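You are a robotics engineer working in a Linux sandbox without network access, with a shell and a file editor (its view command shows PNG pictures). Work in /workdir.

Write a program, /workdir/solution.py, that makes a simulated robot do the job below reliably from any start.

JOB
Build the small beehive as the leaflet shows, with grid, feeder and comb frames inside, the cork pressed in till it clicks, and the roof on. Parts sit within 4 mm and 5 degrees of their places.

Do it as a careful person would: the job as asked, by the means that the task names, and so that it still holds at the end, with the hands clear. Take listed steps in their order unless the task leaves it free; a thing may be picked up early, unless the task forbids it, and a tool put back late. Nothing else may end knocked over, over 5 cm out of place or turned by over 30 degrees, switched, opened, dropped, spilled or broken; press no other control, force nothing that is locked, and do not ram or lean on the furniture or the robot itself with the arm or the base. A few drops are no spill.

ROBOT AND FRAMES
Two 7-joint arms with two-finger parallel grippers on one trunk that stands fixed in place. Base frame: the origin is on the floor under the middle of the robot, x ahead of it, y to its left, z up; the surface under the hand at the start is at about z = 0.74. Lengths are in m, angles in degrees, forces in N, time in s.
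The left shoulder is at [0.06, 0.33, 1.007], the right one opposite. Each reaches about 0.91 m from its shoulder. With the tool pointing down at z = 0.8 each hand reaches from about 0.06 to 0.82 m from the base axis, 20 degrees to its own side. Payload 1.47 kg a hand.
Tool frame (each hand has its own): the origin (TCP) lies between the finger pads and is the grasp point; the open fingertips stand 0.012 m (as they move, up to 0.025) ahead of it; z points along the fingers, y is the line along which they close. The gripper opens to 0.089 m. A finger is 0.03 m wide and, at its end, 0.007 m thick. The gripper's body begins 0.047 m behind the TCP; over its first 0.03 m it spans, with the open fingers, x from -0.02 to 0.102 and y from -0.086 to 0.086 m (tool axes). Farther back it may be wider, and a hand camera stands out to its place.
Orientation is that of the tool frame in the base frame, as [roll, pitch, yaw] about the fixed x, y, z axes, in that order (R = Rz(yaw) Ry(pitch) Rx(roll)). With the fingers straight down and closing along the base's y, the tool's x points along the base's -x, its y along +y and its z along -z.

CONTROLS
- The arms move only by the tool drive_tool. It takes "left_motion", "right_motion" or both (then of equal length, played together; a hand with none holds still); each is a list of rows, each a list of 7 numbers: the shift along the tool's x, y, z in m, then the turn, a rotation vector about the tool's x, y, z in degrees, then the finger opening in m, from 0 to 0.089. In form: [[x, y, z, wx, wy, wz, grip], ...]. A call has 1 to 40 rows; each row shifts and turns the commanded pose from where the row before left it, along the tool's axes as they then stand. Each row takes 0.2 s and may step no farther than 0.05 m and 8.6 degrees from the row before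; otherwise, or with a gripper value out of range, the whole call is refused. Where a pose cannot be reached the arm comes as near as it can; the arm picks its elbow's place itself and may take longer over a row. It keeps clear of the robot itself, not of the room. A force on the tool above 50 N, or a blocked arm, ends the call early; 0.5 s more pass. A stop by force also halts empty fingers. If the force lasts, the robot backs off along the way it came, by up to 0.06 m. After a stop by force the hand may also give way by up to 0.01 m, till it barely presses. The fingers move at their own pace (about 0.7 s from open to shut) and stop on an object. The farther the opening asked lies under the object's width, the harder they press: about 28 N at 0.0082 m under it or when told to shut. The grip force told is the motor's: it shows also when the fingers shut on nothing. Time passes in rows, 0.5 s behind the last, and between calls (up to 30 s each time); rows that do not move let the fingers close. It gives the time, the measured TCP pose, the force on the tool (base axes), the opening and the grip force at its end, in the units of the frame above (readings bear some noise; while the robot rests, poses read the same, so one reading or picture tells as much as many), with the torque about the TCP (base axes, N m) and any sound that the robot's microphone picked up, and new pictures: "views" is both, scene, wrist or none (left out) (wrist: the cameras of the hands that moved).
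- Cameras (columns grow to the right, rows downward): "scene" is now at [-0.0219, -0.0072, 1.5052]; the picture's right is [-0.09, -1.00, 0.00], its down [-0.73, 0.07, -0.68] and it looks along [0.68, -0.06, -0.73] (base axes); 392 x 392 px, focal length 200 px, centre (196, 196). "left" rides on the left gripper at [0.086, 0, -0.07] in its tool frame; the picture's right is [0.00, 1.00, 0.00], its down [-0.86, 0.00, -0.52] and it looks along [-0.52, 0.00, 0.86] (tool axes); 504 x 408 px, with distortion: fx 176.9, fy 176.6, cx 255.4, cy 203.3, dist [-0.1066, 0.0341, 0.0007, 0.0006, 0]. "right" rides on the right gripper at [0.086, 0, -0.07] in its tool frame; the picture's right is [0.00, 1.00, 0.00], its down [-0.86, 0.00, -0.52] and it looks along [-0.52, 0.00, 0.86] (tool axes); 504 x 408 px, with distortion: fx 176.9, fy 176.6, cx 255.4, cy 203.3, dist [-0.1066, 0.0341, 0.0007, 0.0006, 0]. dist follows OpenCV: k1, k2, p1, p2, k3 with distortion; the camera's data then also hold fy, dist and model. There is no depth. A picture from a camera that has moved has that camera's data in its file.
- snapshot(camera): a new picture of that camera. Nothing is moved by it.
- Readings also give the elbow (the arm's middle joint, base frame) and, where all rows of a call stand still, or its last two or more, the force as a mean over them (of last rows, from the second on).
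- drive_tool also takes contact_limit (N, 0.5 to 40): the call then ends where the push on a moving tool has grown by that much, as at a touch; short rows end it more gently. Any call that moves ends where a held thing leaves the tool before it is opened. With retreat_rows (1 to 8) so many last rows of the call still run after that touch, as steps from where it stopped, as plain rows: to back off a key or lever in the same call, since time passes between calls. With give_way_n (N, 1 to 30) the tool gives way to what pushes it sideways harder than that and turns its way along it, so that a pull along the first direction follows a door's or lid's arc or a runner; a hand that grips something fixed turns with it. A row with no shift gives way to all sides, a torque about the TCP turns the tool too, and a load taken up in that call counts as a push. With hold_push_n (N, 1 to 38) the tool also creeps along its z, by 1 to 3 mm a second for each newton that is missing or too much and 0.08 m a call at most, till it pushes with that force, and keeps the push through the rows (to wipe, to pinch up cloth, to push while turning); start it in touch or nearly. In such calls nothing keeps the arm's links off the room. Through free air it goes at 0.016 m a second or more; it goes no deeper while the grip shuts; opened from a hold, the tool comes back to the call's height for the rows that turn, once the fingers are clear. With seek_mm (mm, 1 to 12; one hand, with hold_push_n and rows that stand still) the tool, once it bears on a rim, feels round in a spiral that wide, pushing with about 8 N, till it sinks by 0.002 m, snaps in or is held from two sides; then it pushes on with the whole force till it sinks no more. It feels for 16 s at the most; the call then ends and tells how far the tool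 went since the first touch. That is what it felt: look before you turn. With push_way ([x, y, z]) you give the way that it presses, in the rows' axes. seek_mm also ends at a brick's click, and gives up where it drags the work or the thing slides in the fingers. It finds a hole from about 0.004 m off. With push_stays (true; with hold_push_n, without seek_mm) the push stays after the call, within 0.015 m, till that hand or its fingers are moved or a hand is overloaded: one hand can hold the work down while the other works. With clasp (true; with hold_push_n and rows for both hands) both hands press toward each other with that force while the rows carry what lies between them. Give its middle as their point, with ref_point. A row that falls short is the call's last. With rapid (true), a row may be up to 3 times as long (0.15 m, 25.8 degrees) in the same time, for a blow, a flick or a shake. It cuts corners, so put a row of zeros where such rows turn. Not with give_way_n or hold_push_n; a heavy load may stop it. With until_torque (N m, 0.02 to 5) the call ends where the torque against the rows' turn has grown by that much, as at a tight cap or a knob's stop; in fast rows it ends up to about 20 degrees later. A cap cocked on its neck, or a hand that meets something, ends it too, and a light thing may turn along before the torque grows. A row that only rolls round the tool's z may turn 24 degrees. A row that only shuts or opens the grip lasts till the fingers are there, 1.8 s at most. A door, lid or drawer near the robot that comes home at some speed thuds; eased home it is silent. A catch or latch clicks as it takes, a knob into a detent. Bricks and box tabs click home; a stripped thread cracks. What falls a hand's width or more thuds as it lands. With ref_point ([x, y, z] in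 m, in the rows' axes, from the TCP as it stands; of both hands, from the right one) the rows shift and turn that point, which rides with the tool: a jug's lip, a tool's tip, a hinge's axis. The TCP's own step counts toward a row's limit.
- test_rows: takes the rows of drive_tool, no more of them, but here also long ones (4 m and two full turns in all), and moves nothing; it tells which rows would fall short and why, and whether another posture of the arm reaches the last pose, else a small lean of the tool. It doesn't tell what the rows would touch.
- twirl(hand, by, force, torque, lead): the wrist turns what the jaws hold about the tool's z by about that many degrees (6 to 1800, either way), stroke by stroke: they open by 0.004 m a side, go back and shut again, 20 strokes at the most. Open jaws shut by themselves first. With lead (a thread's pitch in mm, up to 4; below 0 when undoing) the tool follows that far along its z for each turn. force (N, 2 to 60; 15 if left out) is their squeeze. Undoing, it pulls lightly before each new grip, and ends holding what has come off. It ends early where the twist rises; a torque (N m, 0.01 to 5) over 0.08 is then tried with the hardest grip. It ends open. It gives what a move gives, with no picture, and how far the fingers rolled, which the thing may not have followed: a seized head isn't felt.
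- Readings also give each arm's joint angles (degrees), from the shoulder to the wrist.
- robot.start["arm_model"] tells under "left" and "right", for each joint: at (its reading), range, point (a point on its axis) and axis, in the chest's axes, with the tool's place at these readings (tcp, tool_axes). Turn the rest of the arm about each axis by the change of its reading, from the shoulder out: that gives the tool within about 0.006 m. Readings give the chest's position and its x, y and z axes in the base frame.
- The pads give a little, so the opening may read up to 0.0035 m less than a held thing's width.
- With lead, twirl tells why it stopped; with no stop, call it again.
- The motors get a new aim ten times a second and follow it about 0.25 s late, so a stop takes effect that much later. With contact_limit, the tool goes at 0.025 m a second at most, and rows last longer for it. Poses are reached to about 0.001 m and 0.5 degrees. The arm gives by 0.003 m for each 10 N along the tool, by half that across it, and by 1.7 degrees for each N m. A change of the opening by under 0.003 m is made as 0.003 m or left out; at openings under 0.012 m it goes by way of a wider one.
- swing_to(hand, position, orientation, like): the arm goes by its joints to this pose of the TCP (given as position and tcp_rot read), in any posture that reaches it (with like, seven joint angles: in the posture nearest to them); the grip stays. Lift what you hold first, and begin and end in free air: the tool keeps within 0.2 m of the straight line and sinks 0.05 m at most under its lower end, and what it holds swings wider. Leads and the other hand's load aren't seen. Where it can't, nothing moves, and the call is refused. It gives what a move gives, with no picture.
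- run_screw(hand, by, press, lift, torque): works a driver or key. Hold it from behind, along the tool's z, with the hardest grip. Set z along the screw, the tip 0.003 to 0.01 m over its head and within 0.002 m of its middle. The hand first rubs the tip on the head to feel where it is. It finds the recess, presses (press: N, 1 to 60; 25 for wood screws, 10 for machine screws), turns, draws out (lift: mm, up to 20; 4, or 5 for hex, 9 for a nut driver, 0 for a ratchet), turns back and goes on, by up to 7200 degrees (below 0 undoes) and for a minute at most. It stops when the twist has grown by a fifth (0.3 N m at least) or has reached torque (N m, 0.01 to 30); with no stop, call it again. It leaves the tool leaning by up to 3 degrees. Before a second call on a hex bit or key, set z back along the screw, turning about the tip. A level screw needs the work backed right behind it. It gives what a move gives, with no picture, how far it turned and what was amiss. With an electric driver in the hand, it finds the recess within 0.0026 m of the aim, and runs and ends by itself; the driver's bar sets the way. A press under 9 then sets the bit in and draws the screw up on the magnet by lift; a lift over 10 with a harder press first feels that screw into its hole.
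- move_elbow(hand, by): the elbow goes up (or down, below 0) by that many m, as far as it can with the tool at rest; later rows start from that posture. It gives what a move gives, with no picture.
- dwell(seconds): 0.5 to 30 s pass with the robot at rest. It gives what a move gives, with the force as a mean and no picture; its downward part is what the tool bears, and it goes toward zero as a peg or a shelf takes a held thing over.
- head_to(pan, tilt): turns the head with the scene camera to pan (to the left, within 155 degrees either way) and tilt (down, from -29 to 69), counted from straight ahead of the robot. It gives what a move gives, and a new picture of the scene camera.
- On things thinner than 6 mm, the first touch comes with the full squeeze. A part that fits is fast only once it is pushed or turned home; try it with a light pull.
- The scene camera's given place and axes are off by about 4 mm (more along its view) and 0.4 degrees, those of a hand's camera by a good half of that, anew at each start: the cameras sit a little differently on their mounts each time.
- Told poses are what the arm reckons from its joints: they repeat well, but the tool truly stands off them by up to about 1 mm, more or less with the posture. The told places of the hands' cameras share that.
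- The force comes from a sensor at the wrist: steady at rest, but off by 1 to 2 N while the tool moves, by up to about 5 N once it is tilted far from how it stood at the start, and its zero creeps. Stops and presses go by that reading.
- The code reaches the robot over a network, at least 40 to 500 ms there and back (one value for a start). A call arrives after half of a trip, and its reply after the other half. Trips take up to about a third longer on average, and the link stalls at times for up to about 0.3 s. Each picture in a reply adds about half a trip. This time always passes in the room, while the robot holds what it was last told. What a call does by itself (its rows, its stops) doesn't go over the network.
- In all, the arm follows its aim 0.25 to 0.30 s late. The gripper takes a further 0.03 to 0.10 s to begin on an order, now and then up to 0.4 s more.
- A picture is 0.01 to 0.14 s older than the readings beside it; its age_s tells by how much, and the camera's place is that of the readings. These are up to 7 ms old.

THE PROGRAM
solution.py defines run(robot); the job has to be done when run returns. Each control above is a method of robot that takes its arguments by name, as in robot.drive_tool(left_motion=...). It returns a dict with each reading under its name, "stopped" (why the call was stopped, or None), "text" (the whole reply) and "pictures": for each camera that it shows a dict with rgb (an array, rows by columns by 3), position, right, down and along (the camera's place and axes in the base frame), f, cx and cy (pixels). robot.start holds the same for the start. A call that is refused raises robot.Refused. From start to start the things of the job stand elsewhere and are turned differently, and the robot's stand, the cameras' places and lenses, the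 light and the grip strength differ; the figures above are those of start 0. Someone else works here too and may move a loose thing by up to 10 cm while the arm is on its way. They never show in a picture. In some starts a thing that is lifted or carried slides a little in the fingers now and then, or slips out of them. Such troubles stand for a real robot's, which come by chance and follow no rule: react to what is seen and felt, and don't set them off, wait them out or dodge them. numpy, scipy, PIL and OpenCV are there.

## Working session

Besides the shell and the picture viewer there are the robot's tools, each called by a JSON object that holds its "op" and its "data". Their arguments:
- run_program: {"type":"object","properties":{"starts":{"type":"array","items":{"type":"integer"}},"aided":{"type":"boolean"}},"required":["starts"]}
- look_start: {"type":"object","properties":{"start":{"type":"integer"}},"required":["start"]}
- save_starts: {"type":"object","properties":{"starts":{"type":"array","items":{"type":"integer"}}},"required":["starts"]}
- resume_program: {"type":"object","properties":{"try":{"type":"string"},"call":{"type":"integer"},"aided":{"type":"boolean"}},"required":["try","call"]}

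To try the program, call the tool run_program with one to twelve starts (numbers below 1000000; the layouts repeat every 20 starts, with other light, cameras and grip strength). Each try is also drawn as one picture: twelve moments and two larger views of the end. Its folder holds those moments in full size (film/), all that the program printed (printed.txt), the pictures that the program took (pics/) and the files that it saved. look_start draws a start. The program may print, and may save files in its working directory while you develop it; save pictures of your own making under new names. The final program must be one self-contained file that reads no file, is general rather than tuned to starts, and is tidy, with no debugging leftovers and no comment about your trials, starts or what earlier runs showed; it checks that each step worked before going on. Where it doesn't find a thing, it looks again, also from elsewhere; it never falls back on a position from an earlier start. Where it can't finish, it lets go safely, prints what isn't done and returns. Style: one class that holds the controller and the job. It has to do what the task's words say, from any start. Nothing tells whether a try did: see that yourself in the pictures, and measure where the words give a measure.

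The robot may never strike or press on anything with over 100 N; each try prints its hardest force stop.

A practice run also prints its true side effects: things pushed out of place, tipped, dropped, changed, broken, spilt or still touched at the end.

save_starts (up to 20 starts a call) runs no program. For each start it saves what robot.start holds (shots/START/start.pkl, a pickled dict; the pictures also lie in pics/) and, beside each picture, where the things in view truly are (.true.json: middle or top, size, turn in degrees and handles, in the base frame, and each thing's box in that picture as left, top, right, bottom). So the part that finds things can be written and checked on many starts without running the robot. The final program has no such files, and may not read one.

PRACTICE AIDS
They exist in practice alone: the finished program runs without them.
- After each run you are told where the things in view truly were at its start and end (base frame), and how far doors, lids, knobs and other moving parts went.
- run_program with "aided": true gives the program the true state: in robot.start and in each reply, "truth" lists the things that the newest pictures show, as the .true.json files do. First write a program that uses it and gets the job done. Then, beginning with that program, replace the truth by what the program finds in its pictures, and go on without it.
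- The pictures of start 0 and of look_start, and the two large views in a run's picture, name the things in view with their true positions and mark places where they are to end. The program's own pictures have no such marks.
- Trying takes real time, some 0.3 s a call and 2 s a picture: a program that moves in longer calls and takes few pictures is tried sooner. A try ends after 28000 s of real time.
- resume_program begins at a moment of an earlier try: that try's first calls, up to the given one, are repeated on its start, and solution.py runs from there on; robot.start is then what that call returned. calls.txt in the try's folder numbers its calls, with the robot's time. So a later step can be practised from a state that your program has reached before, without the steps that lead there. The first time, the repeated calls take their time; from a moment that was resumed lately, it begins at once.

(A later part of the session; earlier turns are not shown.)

```bash
cd /workdir && cat src/p2_vision.py
```

```text
# --------------------------------------------------------------------------------------- vision

# Typical values and spreads of log(red / green), log(green / blue) and log(brightest channel).
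COLOURS = {
    "blue": ((-0.38, -0.26, 4.6), (0.13, 0.13, 0.5)),
    "comb": ((0.42, 1.0, 4.8), (0.12, 0.25, 0.35)),
    "cork": ((0.3, 0.43, 5.0), (0.08, 0.09, 0.5)),
    "green": ((-0.65, 0.6, 4.8), (0.2, 0.2, 0.5)),
    "lath": ((0.1, 0.3, 5.35), (0.08, 0.12, 0.3)),
    "metal": ((0.2, 0.35, 4.3), (0.15, 0.25, 0.5)),
    "pine": ((0.15, 0.4, 5.2), (0.08, 0.13, 0.35)),
    "ply": ((0.25, 0.47, 5.25), (0.08, 0.08, 0.25)),
    "red": ((1.1, 0.29, 4.7), (0.3, 0.2, 0.55)),
    "roofing": ((-0.32, 0.53, 4.3), (0.09, 0.12, 0.5)),
    "walnut": ((0.3, 0.31, 4.4), (0.07, 0.09, 0.42)),
    "white": ((0.05, 0.13, 5.15), (0.08, 0.11, 0.33)),
    "yellow": ((0.2, 0.95, 5.2), (0.11, 0.22, 0.35)),
    "table": ((-0.04, 0.03, 4.05), (0.07, 0.07, 0.4)),
    "fingers": ((0.0, 0.08, 3.0), (0.1, 0.1, 0.4)),
    "plaster": ((-0.04, 0.2, 4.6), (0.05, 0.06, 0.35)),
    "tiles": ((0.52, 0.36, 4.4), (0.08, 0.08, 0.5)),
}


def make_view(camera, picture, hands):
    """A picture with its lens, its told camera pose and the hands that may hide things in it."""
    left, _, right = np.linalg.svd(
        np.column_stack([picture["right"], picture["down"], picture["along"]]))
    told = shift(*picture["position"])
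    told[:3, :3] = left @ right
    return {"camera": camera, "pose": told, "hands": hands,
            "image": cv2.GaussianBlur(np.asarray(picture["rgb"], np.float32), (0, 0), 0.6),
            "focal": np.array([picture["f"], picture.get("fy", picture["f"])]),
            "centre": np.array([picture["cx"], picture["cy"]]) - 0.5,
            "distortion": picture.get("dist", np.zeros(5))}


def project(view, points):
    """Pixels of points in the base frame; what lies behind the camera falls far outside."""
    local = (points - view["pose"][:3, 3]) @ view["pose"][:3, :3]
    depth = np.maximum(local[..., 2], 0.002)
    x, y = local[..., 0] / depth, local[..., 1] / depth
    k1, k2, p1, p2, k3 = view["distortion"]
    square = np.minimum(x * x + y * y, 4.0)
    radial = 1 + square * (k1 + square * (k2 + square * k3))
    radial += 2 * (p1 * np.clip(y, -2, 2) + p2 * np.clip(x, -2, 2))
    return (np.stack([x * radial + p2 * square, y * radial + p1 * square], axis=-1)
            * view["focal"] + view["centre"])


def in_picture(view, pixels, border=5):
    return ((pixels > border) & (pixels < np.array(view["image"].shape[1::-1]) - border)).all(-1)


def sample(image, pixels):
    flat = pixels.reshape(len(pixels), -1, 2).astype(np.float32)
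    values = cv2.remap(image, flat, None, cv2.INTER_CUBIC, borderMode=cv2.BORDER_REPLICATE)
    return values.reshape(pixels.shape[:-1] + image.shape[2:])


def opaque(poses):
    return [(pose, model(name)["cores"]) for name, pose in poses.items()]


def visible(view, points, poses):
    shown = in_picture(view, project(view, points))
    shown[shown] = ~hidden(view["pose"][:3, 3], points[shown], opaque(poses) + view["hands"])
    return shown


def visible_edges(view, name, poses):
    """The edge rows of a thing that this view should show."""
    edges = model(name)["edges"]
    points = apply(poses[name], edges[:, 0] + 0.3 * MM * (edges[:, 2] + edges[:, 3]))
    towards = unit(apply(inverse(poses[name]), view["pose"][:3, 3]) - edges[:, :1])
    facing = ((towards * edges[:, 2:]).sum(2) > 0.12).any(1)
    return edges[facing][visible(view, points[facing], poses)]


def match_edges(view, edges, pose, span):
    """Seeks a step in colour across each edge, up to `span` pixels away.

    Gives the points, how their pixels move across the edge as they move, and each step's
    distance and weight.
    """
    points = apply(pose, edges[:, 0])
    pixels = project(view, points)
    motion = (project(view, points[:, None] + 1e-5 * np.eye(3)) - pixels[:, None]) / 1e-5
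    run = np.einsum("ni,nij->nj", edges[:, 1] @ pose[:3, :3].T, motion)
    along = unit(run)
    across = along[:, ::-1] * [1, -1]
    offsets = np.arange(-span - 1, span + 1.1, 0.5)
    profile = sample(view["image"], pixels[:, None, None]
                     + offsets[:, None, None] * across[:, None, None]
                     + np.array([[-1], [0], [1]]) * along[:, None, None]).mean(2)
    steps = length(profile[:, 2:] - profile[:, :-2])
    before, step, after = steps[:, :-2], steps[:, 1:-1], steps[:, 2:]
    strength = np.clip((step - 6) / 24, 0, 1) * (step > before) * (step >= after)
    best = np.arange(len(edges)), (strength * np.exp(-(offsets[2:-2] / span) ** 2)).argmax(1)
    refined = (before - after)[best] / np.minimum((before - 2 * step + after)[best], -1e-6) / 4
    weight = strength[best] * np.minimum(length(run) * 2.5 * MM, 1)
    return (points, np.einsum("nij,nj->ni", motion, across),
            offsets[2:-2][best[1]] + np.clip(refined, -0.5, 0.5), weight)


def levers(frame, points, slopes):
    """How the pixels move for shifts along and turns about the axes of a frame."""
    return np.hstack([slopes @ frame[:3, :3],
                      np.cross(points - frame[:3, 3], slopes) @ frame[:3, :3]])


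def fit_edges(views, poses, loose, cameras, spans):
    """Moves things and cameras until the things' edges lie on those in the views.

    `loose` lists (names, frame, spread): things that move as one, and how far they may be
    off along and about the axes of that frame.  `cameras` gives that spread for the cameras
    that may be off.  Returns the new poses and a correction for each of these cameras.
    """
    spread = np.concatenate([group[2] for group in loose] + list(cameras.values()))
    state = np.zeros((len(loose) + len(cameras), 6))
    slots = {camera: len(loose) + i for i, camera in enumerate(cameras)}

    def moved():
        return {**poses, **{name: frame @ nudge(step) @ inverse(frame) @ poses[name]
                            for (names, frame, _), step in zip(loose, state) for name in names}}

    seen = {}
    for turn_number, span in enumerate(spans):
        now, rows, misses, weights = moved(), [], [], []
        for number, view in enumerate(views):
            slot = slots.get(view["camera"])
            if slot is not None:
                view = {**view, "pose": view["pose"] @ nudge(state[slot])}
            for index, (names, frame, _) in enumerate(loose):
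                for name in names:
                    if turn_number % 3 == 0:
                        seen[number, name] = visible_edges(view, name, now)
                    if not len(seen[number, name]):
                        continue
                    points, slopes, miss, weight = match_edges(view, seen[number, name],
                                                               now[name], span)
                    row = np.zeros((len(points), *state.shape))
                    row[:, index] = levers(frame @ shift(*state[index, :3]), points, slopes)
                    if slot is not None:
                        row[:, slot] = -levers(view["pose"], points, slopes)
                    rows.append(row.reshape(len(points), -1))
                    misses.append(miss)
                    weights.append(weight)
        if not rows:
            break
        rows, weights = np.vstack(rows), np.concatenate(weights)
        wanted = np.concatenate(misses) + rows @ state.ravel()
        for scale in (span / 2, span / 3, span / 5, span / 5):
            trust = weights / (1 + ((wanted - rows @ state.ravel()) / scale) ** 2)
            weighted = (rows * spread).T * trust
            state = (spread * np.linalg.solve(weighted @ (rows * spread) + np.eye(len(spread)),
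                                              weighted @ wanted)).reshape(state.shape)
    return moved(), {camera: nudge(state[slot]) for camera, slot in slots.items()}


def spread(shifts, turns):
    """How far a pose may be off, from millimetres and degrees."""
    return np.append(np.broadcast_to(shifts, 3) * MM, np.radians(np.broadcast_to(turns, 3)))


def likeness(view):
    """For each material and pixel, from -1 to 1, how well the colour suits the material."""
    if "likeness" not in view:
        logs = np.log(np.maximum(view["image"], 0) + 12)
        features = [logs[..., 0] - logs[..., 1], logs[..., 1] - logs[..., 2], logs.max(2)]
        misfit = np.array([sum(((feature - mean) / width) ** 2 / 2 + float(np.log(width / 0.15))
                               for feature, mean, width in zip(features, *colour))
                           for colour in COLOURS.values()])
        view["likeness"] = np.clip(1.5 - (misfit - np.minimum(misfit.min(0), 6)) / 1.5,
                                   -1, 1).astype(np.float16)
    return view["likeness"]


def layers(materials):
    return np.array([list(COLOURS).index(material) for material in materials])


def outline(view, pose, boxes):
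    """The pixels that a body covers."""
    mask = np.zeros(view["image"].shape[:2], np.uint8)
    points = corners(boxes)
    points = ((points[:, :, None] + points[:, None]) / 2).reshape(len(boxes), -1, 3)
    for pixels in np.clip(project(view, apply(pose, points)), -9000, 9000):
        if in_picture(view, pixels, -40).any():
            cv2.fillConvexPoly(mask, cv2.convexHull(np.round(pixels).astype(np.int32)), 1)
    return cv2.dilate(mask, np.ones((3, 3))) > 0


def evidence(view, known):
    """The likeness, less what the hands hide and what the known things explain."""
    like = likeness(view)
    explained = np.zeros(like.shape[1:], bool)
    for name, pose in known.items():
        layer = layers(model(name)["materials"])
        for index in set(layer):
            explained |= outline(view, pose, model(name)["boxes"][layer == index]) & (
                (like[index] > -0.5) | (name == "leaflet"))
    gain = np.where(explained, np.minimum(like, 0) / 4, like)
    for body in view["hands"]:
        gain[:, outline(view, *body)] = 0
    gain[:, [0, -1]] = gain[:, :, [0, -1]] = 0
    return gain


def colour_scores(views, gains, name, poses, count=None):
    """For each pose, the area (m^2) over which the thing would show in its own colours."""
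    points, normals, owner, area = model(name)["skin"]
    layer = layers(model(name)["materials"])[owner[:count]]
    turned = poses[:, :3, :3].transpose(0, 2, 1)
    points, normals = points[:count] @ turned + poses[:, None, :3, 3], normals[:count] @ turned
    scores = np.zeros(len(poses))
    for view, gain in zip(views, gains):
        facing = np.maximum((unit(view["pose"][:3, 3] - points) * normals).sum(2), 0)
        pixels = np.clip(project(view, points) + 0.5, 0, np.array(gain.shape[:0:-1]) - 1).astype(int)
        scores += (facing * gain[layer, pixels[..., 1], pixels[..., 0]]).sum(1)
    return scores * area


def agreement(views, name, poses):
    """From 0 to 1, how well the views bear out a thing's pose; None if they hardly show it."""
    found = expected = 0.0
    colours = []
    points, normals, owner, _ = model(name)["skin"]
    points = apply(poses[name], points + 0.3 * MM * normals)
    layer = layers(model(name)["materials"])[owner]
    for view in views:
        edges = visible_edges(view, name, poses)
        if len(edges):
            _, _, miss, weight = match_edges(view, edges, poses[name], 2)
            found += ((np.abs(miss) < 1.2) & (weight > 0.1)).sum()
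            expected += len(edges)
        facing = (unit(view["pose"][:3, 3] - points) * (normals @ poses[name][:3, :3].T)).sum(1)
        shown = (facing > 0.2) & visible(view, points, poses)
        columns, rows = np.round(project(view, points[shown])).astype(int).T
        colours.extend(likeness(view)[layer[shown], rows, columns] > -0.9)
    if expected < 15 or len(colours) < 3:
        return None
    return found / expected * min(1.0, np.mean(colours) / 0.7)


def scatter(name, poses, count, shifts, degrees, upright, random):
    """`count` poses about each of the given ones, the first unchanged, none under the table."""
    steps = random.normal(size=(len(poses), count, 6)) * np.repeat([shifts, np.radians(degrees)], 3)
    steps[:, 0] = 0
    steps = steps.reshape(-1, 6) * ([1, 1, 0, 0, 0, 1] if upright else 1)
    poses, centre = np.repeat(poses, count, axis=0), model(name)["middle"]
    middles = poses[:, :3, :3] @ centre + poses[:, :3, 3] + steps[:, :3]
    poses[:, :3, :3] = Rotation.from_rotvec(steps[:, 3:]).as_matrix() @ poses[:, :3, :3]
    poses[:, :3, 3] = middles - poses[:, :3, :3] @ centre
    if not upright:
        lowest = (poses[:, 2, :3] @ model(name)["corners"].T).min(1)
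        poses[:, 2, 3] = np.maximum(poses[:, 2, 3], TABLE - lowest)
    return poses


def table_places(views, gains, step):
    """A grid of points over as much of the table as the views show."""
    grid = np.stack(np.meshgrid(np.arange(0.18, 1.1, step), np.arange(-0.8, 0.8, step), [TABLE]),
                    axis=-1)[:, :, 0]
    votes = sum(sample(gain[layers(["table"])[0]].astype(np.float32), project(view, grid))
                for view, gain in zip(views, gains))
    bare = cv2.morphologyEx(np.uint8(votes > 0.5), cv2.MORPH_OPEN,
                            np.ones((int(0.05 / step) | 1,) * 2))
    if bare.any():
        cv2.fillConvexPoly(bare, cv2.convexHull(cv2.findNonZero(bare)), 1)
    return grid[bare > 0]


def likely_spots(views, gains, name, upright, random):
    """The few places on the table with most of a thing's colours about them."""
    size = np.sort(model(name)["size"])[1]
    places = table_places(views, gains, np.clip(size / 4, 0.008, 0.025))
    poses = np.tile(turn("x", -30 if name == "leaflet" else 0), (len(places), 1, 1))
    poses[:, :3, 3] = places
    if not upright:
        poses = np.vstack([shift(z=height) @ poses for height in (0, 0.05, 0.1)])
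    tries = int(np.clip(size / 0.012, 1, 16))
    tried = scatter(name, poses, tries, 0, 180, upright, random)
    scores = np.concatenate([colour_scores(views, gains, name, chunk, 32)
                             for chunk in np.array_split(tried, len(tried) // 4000 + 1)])
    scores = scores.reshape(-1, tries).mean(1)
    for _ in range(6):
        best = poses[scores.argmax()]
        yield best
        scores[length(poses[:, :2, 3] - best[:2, 3]) < max(0.7 * size, 0.05)] = -1


def search(views, name, known, upright, near=None):
    """Finds a thing on the table, or about the pose `near`.  Gives its agreement and pose."""
    random = np.random.default_rng(len(views))
    known = {other: pose for other, pose in known.items() if other != name}
    gains = [evidence(view, known) for view in views]
    size = np.sort(model(name)["size"])[1]
    lenient = [np.maximum(gain, -0.1) for gain in gains]
    freedom = spread((5, 5, 0), (0, 0, 5)) if upright else spread(5, 10)
    centre = shift(*model(name)["skin"][0].mean(0))
    flips = [np.eye(4)] + [centre @ turn(axis, 180) @ inverse(centre)
                           for axis in ("" if name == "leaflet" else "z" if upright else "xyz")]

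    def climb(poses, count, scales):
        for scale in scales:
            tried = scatter(name, poses, count, scale * size / 5, scale * 20, upright, random)
            scores = (colour_scores(views, lenient, name, tried, 96) if scale > 0.5
                      else colour_scores(views, gains, name, tried)).reshape(-1, count)
            poses = tried.reshape(-1, count, 4, 4)[np.arange(len(scores)), scores.argmax(1)]
        return poses[np.argsort(-scores.max(1))]

    best = 0.0, 0.0, None
    for start in likely_spots(views, lenient, name, upright, random) if near is None else [near]:
        poses = scatter(name, start[None], 1500, size / 4, 180, upright, random)
        poses = poses[np.argsort(-colour_scores(views, lenient, name, poses, 96))]
        poses = climb(poses[:6 if upright else 16], 24, (1, 1, 0.7, 0.5, 0.3))
        poses = climb(np.array([poses[0] @ flip for flip in flips] + list(poses[1:len(flips)])),
                      24, (0.4, 0.3, 0.2, 0.15, 0.1, 0.05))
        for pose in poses:
            fitted, _ = fit_edges(views, {**known, name: pose},
                                  [([name], shift(*middle(name, pose)), freedom)], {}, (5, 3, 2))
            score = agreement(views, name, fitted) or 0.0
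            area = colour_scores(views, gains, name, fitted[name][None])[0]
            if (score ** 3 * area > best[0]
                    and clearance(fitted[name], model(name)["cores"], opaque(known))[0] > -4 * MM):
                best = score ** 3 * area, score, fitted[name]
        if best[1] > 0.65:
            break
    return best[1:]
```

```bash
cd /workdir && cat src/p3_plan.py
```

```text
# ------------------------------------------------------------------------------------- planning

UPPER_ARM, FOREARM, WRIST_OFFSET, WRIST_TO_TCP = 0.2977, 0.3512, 0.076, 0.247
UP = np.array([0.0, 0.0, 1.0])
REACH_MARGIN = 0.006
CRUISE = 1.06
DRAW = shift(x=-0.04)
CAMERA = shift(0.086, 0, -0.07) @ turn("y", -31.1)
TABLE_TOP = shift(z=TABLE), np.array([[[0.0, 1.3], [-1.0, 1.0], [-0.1, 0.0]]])

# Where each part may be held: the middle of the grip, the way the fingers close (degrees about
# the part's z, from its y), the width there and how far the fingertips go past that middle.
HOLDS = {
    "yellow wall": [((x, 0, 72), 0, 8, 18) for x in (-70, -45, -20, 0, 65)],
    "blue wall": [((x, 0, 72), 0, 8, 18) for x in (-70, -45, -20, 0, 65)],
    "white wall": [((x, 0, 72), 0, 8, 18) for x in (-36, -18, 0, 18, 36)],
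    "grid": [((x, 0, 72), 0, 6, 18) for x in (-36, -18, 0, 18, 36)],
    "frame": [((x, 0, 78), 0, 16, 24) for x in (-44, -22, 0, 22, 44)],
    "feeder": [((0, 0, 70), 0, 8, depth) for depth in (18, 6)],
    "gate": [((0, y, 57), 90, 18, depth) for y, depth in ((-15, 8), (-19, 7), (-22, 5))]
    + [((0, 0, z), 90, 44, depth) for z in (24, 33, 42, 49, 55) for depth in (3, 5, 8)]
    + [((x, 0, z), 0, 3.6, 9) for x in (-12, 12) for z in (14, 28)],
    "cover": [((0, 0, 18), way, 22, depth) for way in (0, 90) for depth in (7.5, 4)],
    "cork": [((0, 0, 17), way, 28, depth) for way in range(0, 180, 30) for depth in (6.5, 2)],
    "roof": [((0, 0, 60), 0, 20, depth) for depth in (9.5, 5)],
    "hive": [((x, y, 124), 0, 26, 10) for x in (-102, 102) for y in (-62, 62)],
    "rack": [((-110, 92, 52), 0, 12, 12)],
}
# The turns about its upright axis that leave a part as it is.
TWINS = {"white wall": (0, 180), "grid": (0, 180), "frame": (0, 180), "feeder": (0, 180),
         "roof": (0, 180), "cork": range(0, 360, 60)}
# How high over its place a part meets each narrow opening on its way down.
ENTRIES = {"yellow wall": [120], "blue wall": [120], "white wall": [120], "grid": [90],
           "feeder": [90], "frame": [82, 8], "gate": [40], "cover": [30], "cork": [8],
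           "roof": [40]}

Grip = collections.namedtuple("Grip", "hand pose width lean")
Plan = collections.namedtuple("Plan", "cost grips place")


def shoulder(hand):
    return np.array([0.06, 0.33 * SIDE[hand], 1.007])


def dot(first, second):
    return (first * second).sum(-1, keepdims=True)


def angle_about(axis, first, second):
    return np.arctan2(dot(np.cross(first, second), axis), dot(first, second))


def posture(hand, tools):
    """The elbow-up arm for each tool pose: joint angles, reach to spare, elbow and wrist."""
    axis = tools[..., :3, 2]
    hub = forearm = tools[..., :3, 3] - WRIST_TO_TCP * axis - shoulder(hand)
    for _ in range(3):
        hinge = unit(np.cross(forearm, axis))
        wrist = hub - WRIST_OFFSET * np.cross(axis, hinge)
        span, ahead = length(wrist)[..., None], unit(wrist * [1, 1, 0])
        upper, lower = (np.arccos(wrist[..., 2:] / span) + sign * np.arccos(
            np.clip((near ** 2 + span ** 2 - far ** 2) / (2 * near * span), -1, 1))
            for sign, near, far in ((-1, UPPER_ARM, FOREARM), (1, FOREARM, UPPER_ARM)))
        elbow = UPPER_ARM * (ahead * np.sin(upper) + UP * np.cos(upper))
        upper, lower = upper - np.radians(10.16), lower + np.radians(12.75)
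        forearm = ahead * np.sin(lower) + UP * np.cos(lower)
    joints = np.concatenate([
        angle_about(UP, np.array([1, 0, 0]), ahead), upper, 0 * upper, lower - upper,
        angle_about(forearm, np.cross(UP, ahead), hinge), angle_about(hinge, forearm, axis),
        angle_about(axis, np.cross(axis, hinge), tools[..., :3, 0])], axis=-1)
    joints[..., ::2] *= -SIDE[hand]
    return {"joints": np.degrees(joints), "spare": UPPER_ARM + FOREARM - span[..., 0],
            "elbow": elbow + shoulder(hand), "wrist": wrist + shoulder(hand)}


def strain(hand, tools):
    """How awkward each tool pose is for the arm; infinite where it is out of reach."""
    arm = posture(hand, tools)
    _, _, _, elbow, twist, bend, roll = np.abs(np.moveaxis(arm["joints"], -1, 0))
    cost = (np.maximum(0.03 - arm["spare"], 0) * 15 + np.maximum(roll - 150, 0) / 25
            + np.maximum(30 - bend, 0) / 20)
    possible = ((arm["spare"] > REACH_MARGIN) & (elbow < 170) & (twist < 130) & (bend > 10)
                & (bend < 150) & (roll < 173))
    return np.where(possible, cost, np.inf)


def tilt(poses):
    """The angle of each tool pose from straight down, in degrees."""
    return np.degrees(np.arccos(np.clip(-poses[..., 2, 2], -1, 1)))


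def within_reach(hand, tools):
    """The tool poses, drawn in toward the shoulder where the arm is too short for them."""
    tools = tools.copy()
    for _ in range(4):
        arm = posture(hand, tools)
        outward = unit((arm["wrist"] - shoulder(hand)) * [1, 1, 0])
        tools[..., :3, 3] -= outward * np.maximum(REACH_MARGIN - arm["spare"], 0)[..., None]
    return tools


def climb(hand, tools, count=10):
    """The way from each tool pose up to cruising height."""
    rise = np.maximum(CRUISE - tools[..., 2, 3], 0)
    poses = np.repeat(tools[None], count + 1, axis=0)
    poses[..., 2, 3] += np.multiply.outer(np.linspace(0, 1, count + 1) ** 1.3, rise)
    poses[1:] = within_reach(hand, poses[1:])
    return poses


def parking(hand, roll):
    """A tool pose out at the hand's own side, with the last joint near `roll`."""
    return pointing_down(0.3, 0.52 * SIDE[hand], CRUISE, (38 + np.clip(roll, -140, 140)) * SIDE[hand])


def above(name, place, height):
    """A part's pose on its way down; the gate runs its foot along the wall to find its guides."""
    lean = (name == "gate") * np.clip((height / MM - 14) / 22, 0, 1)
    return place @ shift(y=1.8 * MM * lean ** 2, z=height) @ turn("x", 4 * lean)


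def hover(name, place):
    """Where a part waits over its place, touching nothing."""
    return above(name, place @ spot(0, -10 * (name == "gate"), 0), (ENTRIES[kind(name)][0] + 8) * MM)


@functools.lru_cache(None)
def grip_choices(name):
    """Tool poses in a part's frame that hold it, with their widths and costs."""
    poses, widths, costs = [], [], []
    for point, way, width, depth in HOLDS[name]:
        tools = np.array([spot(*point, way + flip) @ turn("y", angle)
                          @ shift(z=depth * MM - fingertip(width * MM))
                          for flip in (0, 180) for angle in np.arange(0, 360, 7.5)])
        tools = tools[gap(tools, hand_boxes((width + 3) * MM), np.eye(4),
                          model(name)["cores"]) > 1 * MM]
        poses.extend(tools)
        widths.extend([width * MM] * len(tools))
        costs.extend([(point[0] / 60) ** 2 - depth / 20] * len(tools))
    return np.array(poses), np.array(widths), np.array(costs) - min(costs)


def access(hand, name, pose, bodies, start, lean=0):
    """For each grip, the cost of holding a part at `pose`, of moving it straight between there
    and `start`, and of climbing from `start`."""
    grips, widths, costs = grip_choices(kind(name))
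    tools, starts = (at @ grips @ turn("x", lean) for at in (pose, start))
    costs = costs + (tilt(tools) / 30) ** 2 + abs(lean) + np.maximum(strain(hand, tools),
                                                                     strain(hand, starts))
    costs[tilt(tools) > 62] = np.inf
    for width in set(widths[costs < np.inf]):
        chosen = (costs < np.inf) & (widths == width)
        way = climb(hand, starts[chosen], 6)
        hand_room = clearance(np.concatenate([tools[None, chosen], way[:4]]),
                              hand_boxes(width + 6 * MM), bodies + [TABLE_TOP])
        hand_room = hand_room.reshape(5, -1).min(0)
        part_room = clearance(way[1:5] @ inverse(grips[chosen]), model(name)["cores"], bodies)
        costs[chosen] += np.where((hand_room > 1 * MM) & (part_room.reshape(4, -1).min(0) > 0),
                                  np.maximum(1 - hand_room / (8 * MM), 0), np.inf)
    return costs


def plan_move(name, poses, place):
    """The easiest way to bring a part to `place` on the hive, with one hand or with both."""
    bodies = opaque({other: pose for other, pose in poses.items() if other != name})
    grips, widths, _ = grip_choices(kind(name))
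    leans, picks, puts = (0, 3, -3), {}, {}
    places = [place @ turn("z", twin) for twin in TWINS.get(kind(name), [0])]
    for hand in HANDS:
        picks[hand] = np.array([access(hand, name, poses[name], bodies,
                                       shift(z=0.015) @ poses[name], lean) for lean in leans])
        puts[hand] = np.array([access(hand, name, poses["hive"] @ twin, bodies,
                                      poses["hive"] @ hover(name, twin)) for twin in places])

    def plan(cost, *legs):
        lean = leans[picks[legs[0][0]][:, legs[0][1]].argmin()]
        return Plan(cost, [Grip(hand, grips[index], widths[index], 0 if leg else lean)
                           for leg, (hand, index) in enumerate(legs)],
                    places[puts[legs[-1][0]][:, legs[-1][1]].argmin()])

    best = Plan(np.inf, [], place)
    for hand in HANDS:
        costs = picks[hand].min(0) + puts[hand].min(0)
        if costs.min() < best.cost:
            best = plan(costs.min(), (hand, costs.argmin()))
    apart = np.degrees(np.arccos(np.clip(grips[:, :3, 2] @ grips[:, :3, 2].T, -1, 1)))
    for hand in HANDS:
        costs = picks[hand].min(0)[:, None] + puts[OTHER[hand]].min(0) + 4
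        costs[(apart < 30) | (apart > 150)] = np.inf
        for first, second in zip(*np.unravel_index(np.argsort(costs, None)[:3000], costs.shape)):
            if costs[first, second] >= best.cost:
                break
            room = gap(grips[first], hand_boxes(widths[first] + 0.012),
                       grips[second], hand_boxes(widths[second] + 0.012))[0]
            if room > 3 * MM:
                best = plan(costs[first, second], (hand, first), (OTHER[hand], second))
    return best


def too_far(poses):
    """Which of hive floor and rack are best drawn nearer before the job begins."""
    totals = {}
    for bases in ((), ("hive",), ("rack",), ("rack", "hive")):
        world = {name: DRAW @ pose if ("rack" if name in SLOTS else name) in bases else pose
                 for name, pose in poses.items()}
        costs = []
        for name, place in PLACES.items():
            costs.append(plan_move(name, world, place).cost if name in world else 0)
            world[name] = world["hive"] @ place
        totals[bases] = np.minimum(costs, 50).sum() + 5 * len(bases)
        if totals[bases] < (50 if bases else 12):
            break
    return min(totals, key=totals.get)


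def post_grip(name, poses):
    """The easiest grip on a post of the hive floor or the rack; None if there is none."""
    grips, widths, _ = grip_choices(name)
    tools = poses[name] @ grips
    room = clearance(tools, hand_boxes(widths[0] + 0.01), opaque(poses))
    costs = np.array([np.where(room > 2 * MM, strain(hand, tools) + (tilt(tools) / 30) ** 2, np.inf)
                      for hand in HANDS])
    side, index = np.unravel_index(costs.argmin(), costs.shape)
    return Grip(HANDS[side], grips[index], widths[index], 0) if costs.min() < np.inf else None


def meeting(giver, taker):
    """Where a part is held for a hand-over: each hand points in and down from its own side."""
    axes = {grip.hand: grip.pose[:3, 2] for grip in (giver, taker)}
    left, up = unit(axes["right"] - axes["left"]), -unit(axes["right"] + axes["left"])
    pose = shift(0.42, 0, CRUISE - 0.01)
    pose[:3, :3] = [np.cross(left, up), left, up]
    return pose @ shift(*-giver.pose[:3, 3])


def arm_gap(hand, tools, other_tool):
    """For each tool pose, how far the middle line of that arm stays from the other arm's."""
    def line(side, poses):
        arm, shares = posture(side, poses), np.linspace(0, 1, 6)[:, None, None]
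        return np.concatenate([arm["wrist"] + shares * (end - arm["wrist"]) for end in (
            arm["elbow"], (poses @ shift(z=-0.15))[:, :3, 3])])

    return length(line(hand, tools)[:, None] - line(OTHER[hand], other_tool[None])).min((0, 1))


def viewpoints(hand, name, poses, other_tool, other_opening):
    """Free tool poses from which a hand's camera sees most of a thing, the best first."""
    tools = np.array([shift(*middle(name, poses[name])) @ turn("z", bearing)
                      @ turn("y", 180 - slope) @ shift(z=-away) @ turn("z", roll)
                      @ inverse(CAMERA) for bearing in range(0, 360, 20) for slope in (40, 55, 70)
                      for away in (0.2, 0.25, 0.31) for roll in (0, 40, -40, 80, -80)])
    costs = strain(hand, tools) + (tilt(tools) / 70) ** 2
    tools, costs = tools[costs < 1.5], costs[costs < 1.5]
    other = [(other_tool, hand_boxes(other_opening))]
    way = climb(hand, tools, 2)
    room = clearance(way, hand_boxes(WIDE_OPEN), opaque(poses) + other + [TABLE_TOP])
    free = room.reshape(3, -1).min(0) > 0.035
    for drop in (-0.05, 0, 0.06, 0.12):
        lowered = shift(z=-drop) @ other_tool
        free &= np.minimum(arm_gap(hand, tools, lowered), arm_gap(hand, way[-1], other_tool)) > 0.18
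        free &= clearance(tools, hand_boxes(WIDE_OPEN), [(lowered, other[0][1])]) > 0.035
    points, normals, _, _ = model(name)["skin"]
    points, normals = apply(poses[name], points + MM * normals), normals @ poses[name][:3, :3].T
    first_sight = unit((other_tool @ CAMERA)[:3, 3] - points.mean(0))
    merits = []
    for tool in tools[free]:
        eye = (tool @ CAMERA)[:3, 3]
        facing = np.maximum(dot(unit(eye - points), normals)[:, 0], 0) / length(eye - points)
        shown = ~hidden(eye, points, opaque(poses) + other + [(tool, hand_boxes(WIDE_OPEN)[:-2])])
        merits.append(facing[shown].sum() * length(np.cross(unit(eye - points.mean(0)), first_sight)))
    return tools[free][np.argsort(-np.array(merits) / (1 + costs[free]))]
```

```bash
cd /workdir && cat src/p4_job.py
```

```text
# ------------------------------------------------------------------------------------------ job

# Places (x, y, yaw) from which the left hand looks over the table; the right one mirrors them.
LOOKOUTS = (((0.42, 0.40, -45), (0.60, 0.36, -135), (0.58, 0.05, 135), (0.42, 0.02, 20)),
            ((0.34, 0.10, 60), (0.52, 0.22, 90), (0.66, 0.22, 180), (0.52, 0.52, -90)))
# The parts, already built in, that guide a part to its place.
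GUIDES = {"grid": ["yellow wall", "blue wall"], "frame": ["yellow wall", "blue wall"],
          "gate": ["yellow wall"], "cork": ["cover"]}
# Shifts (mm, along and across the part) for one try after another at going in.
FEELERS = ((0, 0), (0, 0), (0, 0.9), (0, -0.9), (1.2, 0), (-1.2, 0), (1, 1.5), (-1, -1.5),
           (-1, 1.5), (1, -1.5))
# Levels of agreement between a thing's model and the pictures.
LIKELY, SURE, CERTAIN = 0.3, 0.45, 0.65


class Setback(Exception):
    """A step has not worked; the part is looked for anew and the step is done again."""


class HiveBuilder:
    def __init__(self, robot):
        self.robot = robot
        self.reading = robot.start
        self.opening = dict.fromkeys(HANDS, WIDE_OPEN)
        self.mounts = {camera: np.eye(4) for camera in (*HANDS, "scene")}
        self.poses = {}
        self.held = {}
        self.built = []
        self.sounds = ""

    # ---- moving

    def tool(self, hand):
        return (shift(*self.reading[f"{hand}_position"])
                @ turn("xyz", self.reading[f"{hand}_tcp_rot"]))

    def width(self, hand):
        return self.reading[f"{hand}_grip_width"]

    def call(self, control, **arguments):
        reply = getattr(self.robot, control)(**arguments)
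        self.reading = {**self.reading, **reply}
        self.sounds += str(reply.get("heard", ""))
        for hand, (name, in_hand, width) in list(self.held.items()):
            self.poses[name] = self.tool(hand) @ in_hand
            if self.width(hand) < width / 2:
                del self.held[hand]
                raise Setback(f"the {name} has left the fingers")

    def drive(self, hand, poses, **options):
        """Takes the tool through the poses; tells whether it got to the last one."""
        steps = [inverse(first) @ second for first, second in zip([self.tool(hand), *poses], poses)]
        rows = [np.r_[step[:3, 3], Rotation.from_matrix(step[:3, :3]).as_rotvec(degrees=True),
                      self.opening[hand]].round(6).tolist() for step in steps]
        for first in range(0, len(rows), 40):
            self.call("drive_tool", **{f"{hand}_motion": rows[first:first + 40]}, **options)
            if self.reading["stopped"] or distance(self.tool(hand), poses[:first + 40][-1]) > 0.006:
                return False
        return True

    def move(self, hand, goal, step=0.02, **options):
        if not self.drive(hand, between(self.tool(hand), goal, step), **options):
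            raise Setback(f"the {hand} hand was held up")

    def set_fingers(self, hand, opening):
        self.opening[hand] = float(np.clip(opening, 0, WIDE_OPEN))
        self.drive(hand, [self.tool(hand)])

    def rise(self, hand):
        """Up to cruising height, where an empty hand opens to clear its camera's view."""
        if self.tool(hand)[2, 3] < CRUISE - 0.02:
            if not self.drive(hand, climb(hand, self.tool(hand))[1:]):
                raise Setback(f"the {hand} hand cannot rise")
        if hand not in self.held and self.opening[hand] < WIDE_OPEN:
            self.set_fingers(hand, WIDE_OPEN)

    def swing(self, hand, goal):
        angles = Rotation.from_matrix(goal[:3, :3]).as_euler("xyz", degrees=True)
        self.call("swing_to", hand=hand, position=goal[:3, 3].tolist(), orientation=angles.tolist(),
                  like=np.clip(posture(hand, goal)["joints"], -174, 174).tolist())
        if distance(self.tool(hand), goal) > 0.01:
            raise Setback(f"the {hand} arm was held up")

    def travel(self, hand, goal):
        """Up, across at cruising height (if need be by way of the side), and down."""
        way = climb(hand, goal)[::-1]
        self.rise(hand)
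        try:
            self.swing(hand, way[0])
        except self.robot.Refused:
            self.park(hand)
            self.swing(hand, parking(hand, posture(hand, way[0])["joints"][6]))
            self.swing(hand, way[0])
        if distance(way[0], goal) > MM and not self.drive(hand, way[1:]):
            raise Setback(f"the {hand} hand was held up")

    def park(self, hand):
        goal = parking(hand, self.reading[f"{hand}_joint angles"][6])
        self.rise(hand)
        if distance(self.tool(hand), goal) > 0.02:
            self.swing(hand, goal)

    def clear_hands(self):
        for hand in HANDS:
            if hand not in self.held and not self.opening[hand]:
                self.set_fingers(hand, self.width(hand) + 0.008)
        for hand in sorted(HANDS, key=lambda side: -self.tool(side)[2, 3]):
            self.park(hand)

    # ---- looking

    def look(self, *cameras):
        views = []
        for camera in cameras:
            self.call("snapshot", camera=camera)
            hands = [(self.tool(hand), hand_boxes(self.width(hand))[:-2 if hand == camera else None])
                     for hand in HANDS]
            views.append(make_view(camera, self.reading["pictures"][camera], hands))
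            views[-1]["pose"] = views[-1]["pose"] @ self.mounts[camera]
        return views

    def look_round(self, lookouts):
        self.clear_hands()
        self.call("head_to", pan=0, tilt=52)
        views = self.look("scene")
        for hand in HANDS:
            for x, y, yaw in () if hand in self.held else lookouts:
                self.swing(hand, pointing_down(x, y * SIDE[hand], 1.0, yaw * SIDE[hand]))
                views += self.look(hand)
            self.park(hand)
        return views

    def watch(self, hand, name):
        """Brings a free hand's camera to bear on a thing; tells whether there was room for it."""
        other = OTHER[hand]
        for goal in viewpoints(hand, name, self.poses, self.tool(other), self.width(other))[:12:3]:
            with contextlib.suppress(self.robot.Refused):
                self.travel(hand, goal)
                return True
        return False

    def riders(self, name):
        """The parts that stand in the hive or in the rack."""
        if name == "rack" and name in self.poses:
            return [part for part, slot in SLOTS.items() if part in self.poses
                    and distance(self.poses[part], self.poses[name] @ spot(*slot, 15)) < 0.012]
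        return self.built if name == "hive" else []

    def freedom(self, name):
        """The things that move as one with this one, and how far off they may be."""
        pose = self.poses[name]
        for hand, (part, _, _) in self.held.items():
            if part == name:
                return [name], self.tool(hand), spread((4, 1.5, 4), (0.4, 5, 0.7))
        if name == "hive":
            return ["hive", *self.built], pose, spread((4, 4, 0), (0, 0, 2))
        if pose[2, 2] > 0.99999:
            return [name], pose, spread((4, 4, 0), (0, 0, 3))
        return [name], shift(*middle(name, pose)), spread(4, 5)

    def measure(self, names, views, loose=None, spans=(8, 6, 4, 3, 2, 2), level=SURE):
        """Refines the poses of things; gives the names of those that the views bear out."""
        loose = loose or [self.freedom(name) for name in names]
        cameras = {view["camera"]: spread(0.7, 0.12) for view in views}
        cameras[views[0]["camera"]] = spread(0.1, 0.03)
        poses, slack = fit_edges(views, self.poses, loose, cameras, spans)
        views = [{**view, "pose": view["pose"] @ slack[view["camera"]]} for view in views]
        seen = [name for name in names if (agreement(views, name, poses) or 0) > level]
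        for name, (group, _, _) in zip(names, loose):
            if name in seen:
                self.poses.update({member: poses[member] for member in group})
        for hand, (name, _, width) in self.held.items():
            self.held[hand] = name, inverse(self.tool(hand)) @ self.poses[name], width
        return seen

    def follow_slide(self, hand, views):
        """Finds roughly how far a held part has slid or turned between the fingers."""
        name, _, width = self.held[hand]
        pivot = self.tool(hand) @ shift(z=fingertip(width) - 0.01)
        best, start = 0.0, self.poses[name]
        for angle, slide in itertools.product((0, -7, 7, -15, 15, -25, 25), (0, 6, -6, 12, 18)):
            guess = shift(z=-slide * MM) @ pivot @ turn("y", angle) @ inverse(pivot) @ start
            poses, _ = fit_edges(views, {**self.poses, name: guess}, [self.freedom(name)],
                                 {views[-1]["camera"]: spread(0.7, 0.12)}, (6, 4, 2))
            score = (agreement(views, name, poses) or 0) - (abs(angle) + abs(slide)) / 400
            if score > max(best, LIKELY):
                best, self.poses[name] = score, poses[name]
            if best > 0.85 or (best > CERTAIN and abs(angle) > 7):
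                break

    def find(self, name, views):
        """Confirms a thing where it was, or seeks it: upright, and failing that in any position."""
        former, riders = self.poses.get(name), self.riders(name)
        if former is not None and self.measure([name], views, level=CERTAIN):
            return True
        known = {other: pose for other, pose in self.poses.items() if other not in riders}
        best = (0.0 if former is None else agreement(views, name, self.poses) or 0.0), former
        for upright in (False,) if name == "gate" or name in SLOTS else (True, False):
            if best[0] < CERTAIN and (upright or name in PLACES):
                best = max(best, search(views, name, known, upright), key=lambda found: found[0])
        if best[0] > SURE:
            self.poses.update({rider: best[1] @ inverse(former) @ self.poses[rider]
                               for rider in riders})
            self.poses[name] = best[1]
        return best[0] > SURE

    def calibrate(self, views):
        """Finds how the cameras truly sit, from how things stand in many views."""
        loose = [self.freedom(name) for name in self.poses
                 if name not in ("leaflet", "gate", *self.built)]
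        self.poses, corrections = fit_edges(
            views, self.poses, loose, dict.fromkeys(self.mounts, spread(3, 0.4)), (8, 6, 4, 3, 2, 2))
        for camera, correction in corrections.items():
            self.mounts[camera] = self.mounts[camera] @ correction
        for view in views:
            view["pose"] = view["pose"] @ corrections[view["camera"]]

    def survey(self):
        """Finds all things from scratch, calibrating the cameras on the way."""
        for lookouts in LOOKOUTS:
            views, self.poses = self.look_round(lookouts), {}
            if self.find("hive", views):
                self.calibrate(views)
            if self.find("panels", views):
                rack = self.poses["rack"] = self.poses.pop("panels")
                self.poses.update({name: rack @ spot(x, y, 15) for name, (x, y) in SLOTS.items()})
            for name in ("leaflet", "roof", "cover", "feeder", "cork", "gate"):
                self.find(name, views)
            self.calibrate(views)
            if all(name in self.poses for name in ("hive", "rack", "leaflet")):
                return
        raise Setback("the hive floor, the rack or the leaflet is not to be seen")

    def look_again(self, wanted):
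        """Brings all poses up to date, till the hive and the wanted part have been seen."""
        held = [name for name, _, _ in self.held.values()]
        for lookouts in LOOKOUTS:
            views = self.look_round(lookouts)
            names = [name for name in ("hive", "rack", "leaflet", *PLACES)
                     if name not in (*self.built, *held)]
            missing = [name for name in sorted(names, key=wanted.__eq__)
                       if not self.find(name, views)]
            if "hive" not in missing and wanted not in missing:
                return
        raise Setback(f"the hive or the {wanted} is not to be seen")

    # ---- handling

    def take(self, name, grip):
        """Closes a hand on a part, which stands free or is held by the other hand."""
        hand, planned = grip.hand, self.poses[name]
        cameras = [*self.held, hand]

        def aim(back):
            return self.poses[name] @ grip.pose @ turn("x", grip.lean) @ shift(z=-back)

        def check(views):
            if not self.measure([name], views):
                raise Setback(f"the {name} is not where it was")
            if not self.held and (distance(planned @ grip.pose, aim(0)) > 0.012
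                                  or angle_between(planned, self.poses[name]) > 12):
                raise Setback(f"the {name} has moved")

        self.travel(hand, aim(0.11) if self.held else within_reach(hand, shift(z=0.07) @ aim(0.05)))
        views = self.look(*cameras)
        for holder in self.held:
            self.follow_slide(holder, views)
        check(views)
        self.set_fingers(hand, grip.width + 0.01)
        self.move(hand, within_reach(hand, aim(0.05)), step=0.01)
        check(self.look(*cameras))
        self.move(hand, aim(0), contact_limit=6)
        self.set_fingers(hand, 0)
        if not -0.004 < self.width(hand) - grip.width < 0.002:
            raise Setback(f"the fingers have missed the {name}")
        self.held[hand] = name, inverse(grip.pose), self.width(hand)

    def let_go(self, hand, back):
        """Opens the fingers a little and draws them off along `back`."""
        self.held.pop(hand, None)
        self.set_fingers(hand, self.width(hand) + 0.008)
        self.move(hand, shift(*back) @ self.tool(hand), step=0.008)

    def draw_nearer(self, name):
        """Slides the hive floor or the rack a little toward the robot by one of its posts."""
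        grip = post_grip(name, self.poses)
        if grip is None:
            raise Setback(f"the {name} is out of reach")
        self.park(OTHER[grip.hand])
        self.take(name, grip)
        self.move(grip.hand, DRAW @ self.tool(grip.hand), step=0.003)
        self.let_go(grip.hand, 0.05 * UP)

    def pick_up(self, name, grip):
        self.take(name, grip)
        self.move(grip.hand, shift(z=0.015) @ self.tool(grip.hand), contact_limit=15)
        self.rise(grip.hand)

    def hand_over(self, name, giver, taker):
        self.travel(giver.hand, meeting(giver, taker) @ giver.pose)
        self.take(name, taker)
        self.let_go(giver.hand, -0.11 * self.tool(giver.hand)[:3, 2])
        self.park(giver.hand)

    def seat(self, name, place):
        """Where a part has to go, given how the parts that guide it truly stand."""
        hive = self.poses["hive"]
        points = [apply(inverse(hive) @ self.poses[guide], np.array([place[0, 3], 0, 0.04]))
                  - apply(PLACES[guide], np.array([place[0, 3], 0, 0.04]))
                  for guide in GUIDES.get(kind(name), [])] or [np.zeros(3)]
        skew = np.degrees((points[0][0] - points[-1][0]) / 0.124)
        return hive @ shift(*np.mean(points, axis=0)[:2]) @ place @ turn("z", skew)

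    def sight(self, name, cameras, level=SURE):
        """Measures the held part, the hive and the parts that guide it."""
        views = self.look(*cameras)
        self.follow_slide(cameras[0], views)
        if len(self.measure([name, "hive"], views, level=level)) < 2:
            raise Setback(f"the {name} or the hive is not where it should be")
        guides = GUIDES.get(kind(name))
        if guides:
            loose = [([guide], self.poses[guide], spread((1, 0.5, 0), (0.2, 0, 0.2)))
                     for guide in guides]
            loose += [(["hive"], self.poses["hive"], spread(0, 0)), self.freedom(name)]
            self.measure([*guides, "hive", name], views, loose, (3, 2, 2), level)

    def lower(self, hand, name, seat):
        """Lets a part down till it touches, slowly at each opening."""
        height = (self.poses[name][2, 3] - seat[2, 3]) / MM
        way = []
        while height > -3:
            height -= np.clip(min(abs(height - mark) for mark in [0, *ENTRIES[kind(name)]]) - 2, 1, 5)
            way.append(above(name, seat, height * MM) @ inverse(self.held[hand][1]))
        self.drive(hand, way, contact_limit=4)

    def carry(self, hand, pose):
        """Brings the held part to a pose nearby, unless it touches something first."""
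        self.drive(hand, between(self.tool(hand), pose @ inverse(self.held[hand][1]), 0.005),
                   contact_limit=5)

    def in_place(self, name, place, slack=1.0):
        off = inverse(self.seat(name, place)) @ self.poses[name]
        return (length(middle(name, off)[:2] - model(name)["middle"][:2]) < 3 * MM * slack
                and off[2, 3] < (8 if name == "cork" else 2.5) * MM * slack
                and angle_between(np.eye(4), off) < (8 if name == "cork" else 2.5) * slack)

    def clicked(self):
        return "snap" in self.sounds or "click" in self.sounds

    def press_cork(self, hand):
        """Presses on the cork with the shut fingers till it clicks."""
        yaws = np.arange(0, 360, 15)
        tools = np.array([pointing_down(*apply(self.poses["cork"], 0.024 * UP), yaw) for yaw in yaws]
                         ) @ shift(z=-fingertip(0))
        tool = tools[np.argmin(strain(hand, tools)
                               + [angle_between(self.tool(hand), tool) / 90 for tool in tools])]
        self.move(hand, shift(z=0.03) @ tool)
        self.set_fingers(hand, 0)
        self.move(hand, shift(z=0.004) @ tool)
        self.drive(hand, between(self.tool(hand), shift(z=-0.022) @ tool, 0.7 * MM), contact_limit=40)
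        self.move(hand, shift(z=0.04) @ tool)
        if not self.clicked():
            raise Setback("the cork has not clicked")

    def put_in(self, name, hand, place):
        waiting = shift(z=0.02) @ hover(name, self.seat(name, place))
        self.travel(hand, within_reach(hand, waiting @ inverse(self.held[hand][1])))
        cameras = [hand, OTHER[hand] if self.watch(OTHER[hand], name) else "scene"]
        self.sight(name, cameras)
        self.sounds = ""
        marks = np.array(ENTRIES[kind(name)]) * MM
        height = marks[0]
        for along, across in FEELERS:
            seat = self.seat(name, place) @ spot(along, across, 0)
            self.carry(hand, above(name, seat, height + 7 * MM))
            self.carry(hand, above(name, seat, height + 4 * MM))
            self.lower(hand, name, seat)
            if name == "cork":
                self.drive(hand, [self.tool(hand)] * 10, hold_push_n=37, seek_mm=3,
                           push_way=(-self.tool(hand)[2, :3]).tolist())
                if self.clicked():
                    break
            self.sight(name, cameras, LIKELY)
            if self.in_place(name, place):
                break
            foot = model(name)["corners"] * [1, 1, 0]
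            height = min(apply(inverse(seat) @ self.poses[name], foot)[:, 2].max(), marks[0])
            self.move(hand, shift(z=0.005) @ self.tool(hand))
        else:
            raise Setback(f"the {name} does not go in")
        self.let_go(hand, 0.05 * UP)
        if name == "cork" and not self.clicked():
            self.press_cork(hand)
        self.poses[name] = self.seat(name, place)
        loose = [([name], self.poses[name], spread((2, 1, 1), (0.2, 1, 0.5))), self.freedom("hive")]
        seen = self.measure([name, "hive"], self.look(*cameras), loose, (4, 3, 2, 2), LIKELY)
        self.park(OTHER[hand])
        if name not in seen or not self.in_place(name, place, slack=1.5):
            raise Setback(f"the {name} has not stayed in its place")

    def set_down(self, hand):
        """Puts the held part down on the freest piece of table nearby."""
        name, tool = self.held[hand][0], self.tool(hand)
        drop = apply(self.poses[name], model(name)["corners"])[:, 2].min() - TABLE - 0.015
        tools = np.array([shift(x - tool[0, 3], y - tool[1, 3], -drop) @ tool
                          for x in np.arange(0.34, 0.7, 0.04) for y in np.arange(-0.56, 0.57, 0.04)])
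        bodies = opaque({other: pose for other, pose in self.poses.items() if other != name})
        room = np.minimum(clearance(tools, hand_boxes(WIDE_OPEN), bodies),
                          clearance(tools @ self.held[hand][1], model(name)["boxes"], bodies))
        self.travel(hand, tools[np.argmin(strain(hand, tools) - np.minimum(room, 0.08) * 50
                                          + length(tools[:, :2, 3] - tool[:2, 3]))])
        self.carry(hand, shift(z=-0.03) @ self.poses[name])
        self.let_go(hand, 0.05 * UP)

    # ---- the job

    def choose(self, step):
        """The loose part that is easiest to bring to the place of this step, and the plan for it."""
        plans = {name: plan_move(name, self.poses, PLACES[step]) for name in self.poses
                 if kind(name) == kind(step) and name not in self.built}
        name = min(plans, key=lambda part: plans[part].cost, default=None)
        if name is None or not plans[name].grips:
            raise Setback(f"there is no way to fetch the {step}")
        return name, plans[name]

    def install(self, step):
        name, plan = step, None
        for _ in range(5):
            try:
                if not self.held:
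                    name, plan = self.choose(step)
                    self.park(OTHER[plan.grips[0].hand])
                    self.pick_up(name, plan.grips[0])
                if plan.grips[-1].hand not in self.held:
                    self.hand_over(name, *plan.grips)
                self.put_in(name, plan.grips[-1].hand, plan.place)
            except (Setback, self.robot.Refused) as trouble:
                print(f"Setback: {trouble}.")
                self.look_again(name)
                if (self.held or not plan or not self.in_place(name, plan.place, slack=1.3)
                        or (name == "cork" and not self.clicked())):
                    continue
            self.built.append(name)
            return
        raise Setback(f"the {step} could not be built in")

    def run(self):
        try:
            self.survey()
            bases = too_far(self.poses)
            for name in bases:
                self.draw_nearer(name)
            if bases:
                self.survey()
            for step in list(PLACES)[len(self.built):]:
                self.install(step)
            print("The hive is built.")
        except (Setback, self.robot.Refused) as trouble:
            print(f"Stopped: {trouble}. Not done: {', '.join(list(PLACES)[len(self.built):])}.")
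        for hand in list(self.held):
            with contextlib.suppress(Setback, self.robot.Refused):
                self.set_down(hand)
        with contextlib.suppress(Setback, self.robot.Refused):
            self.clear_hands()


def run(robot):
    HiveBuilder(robot).run()
```

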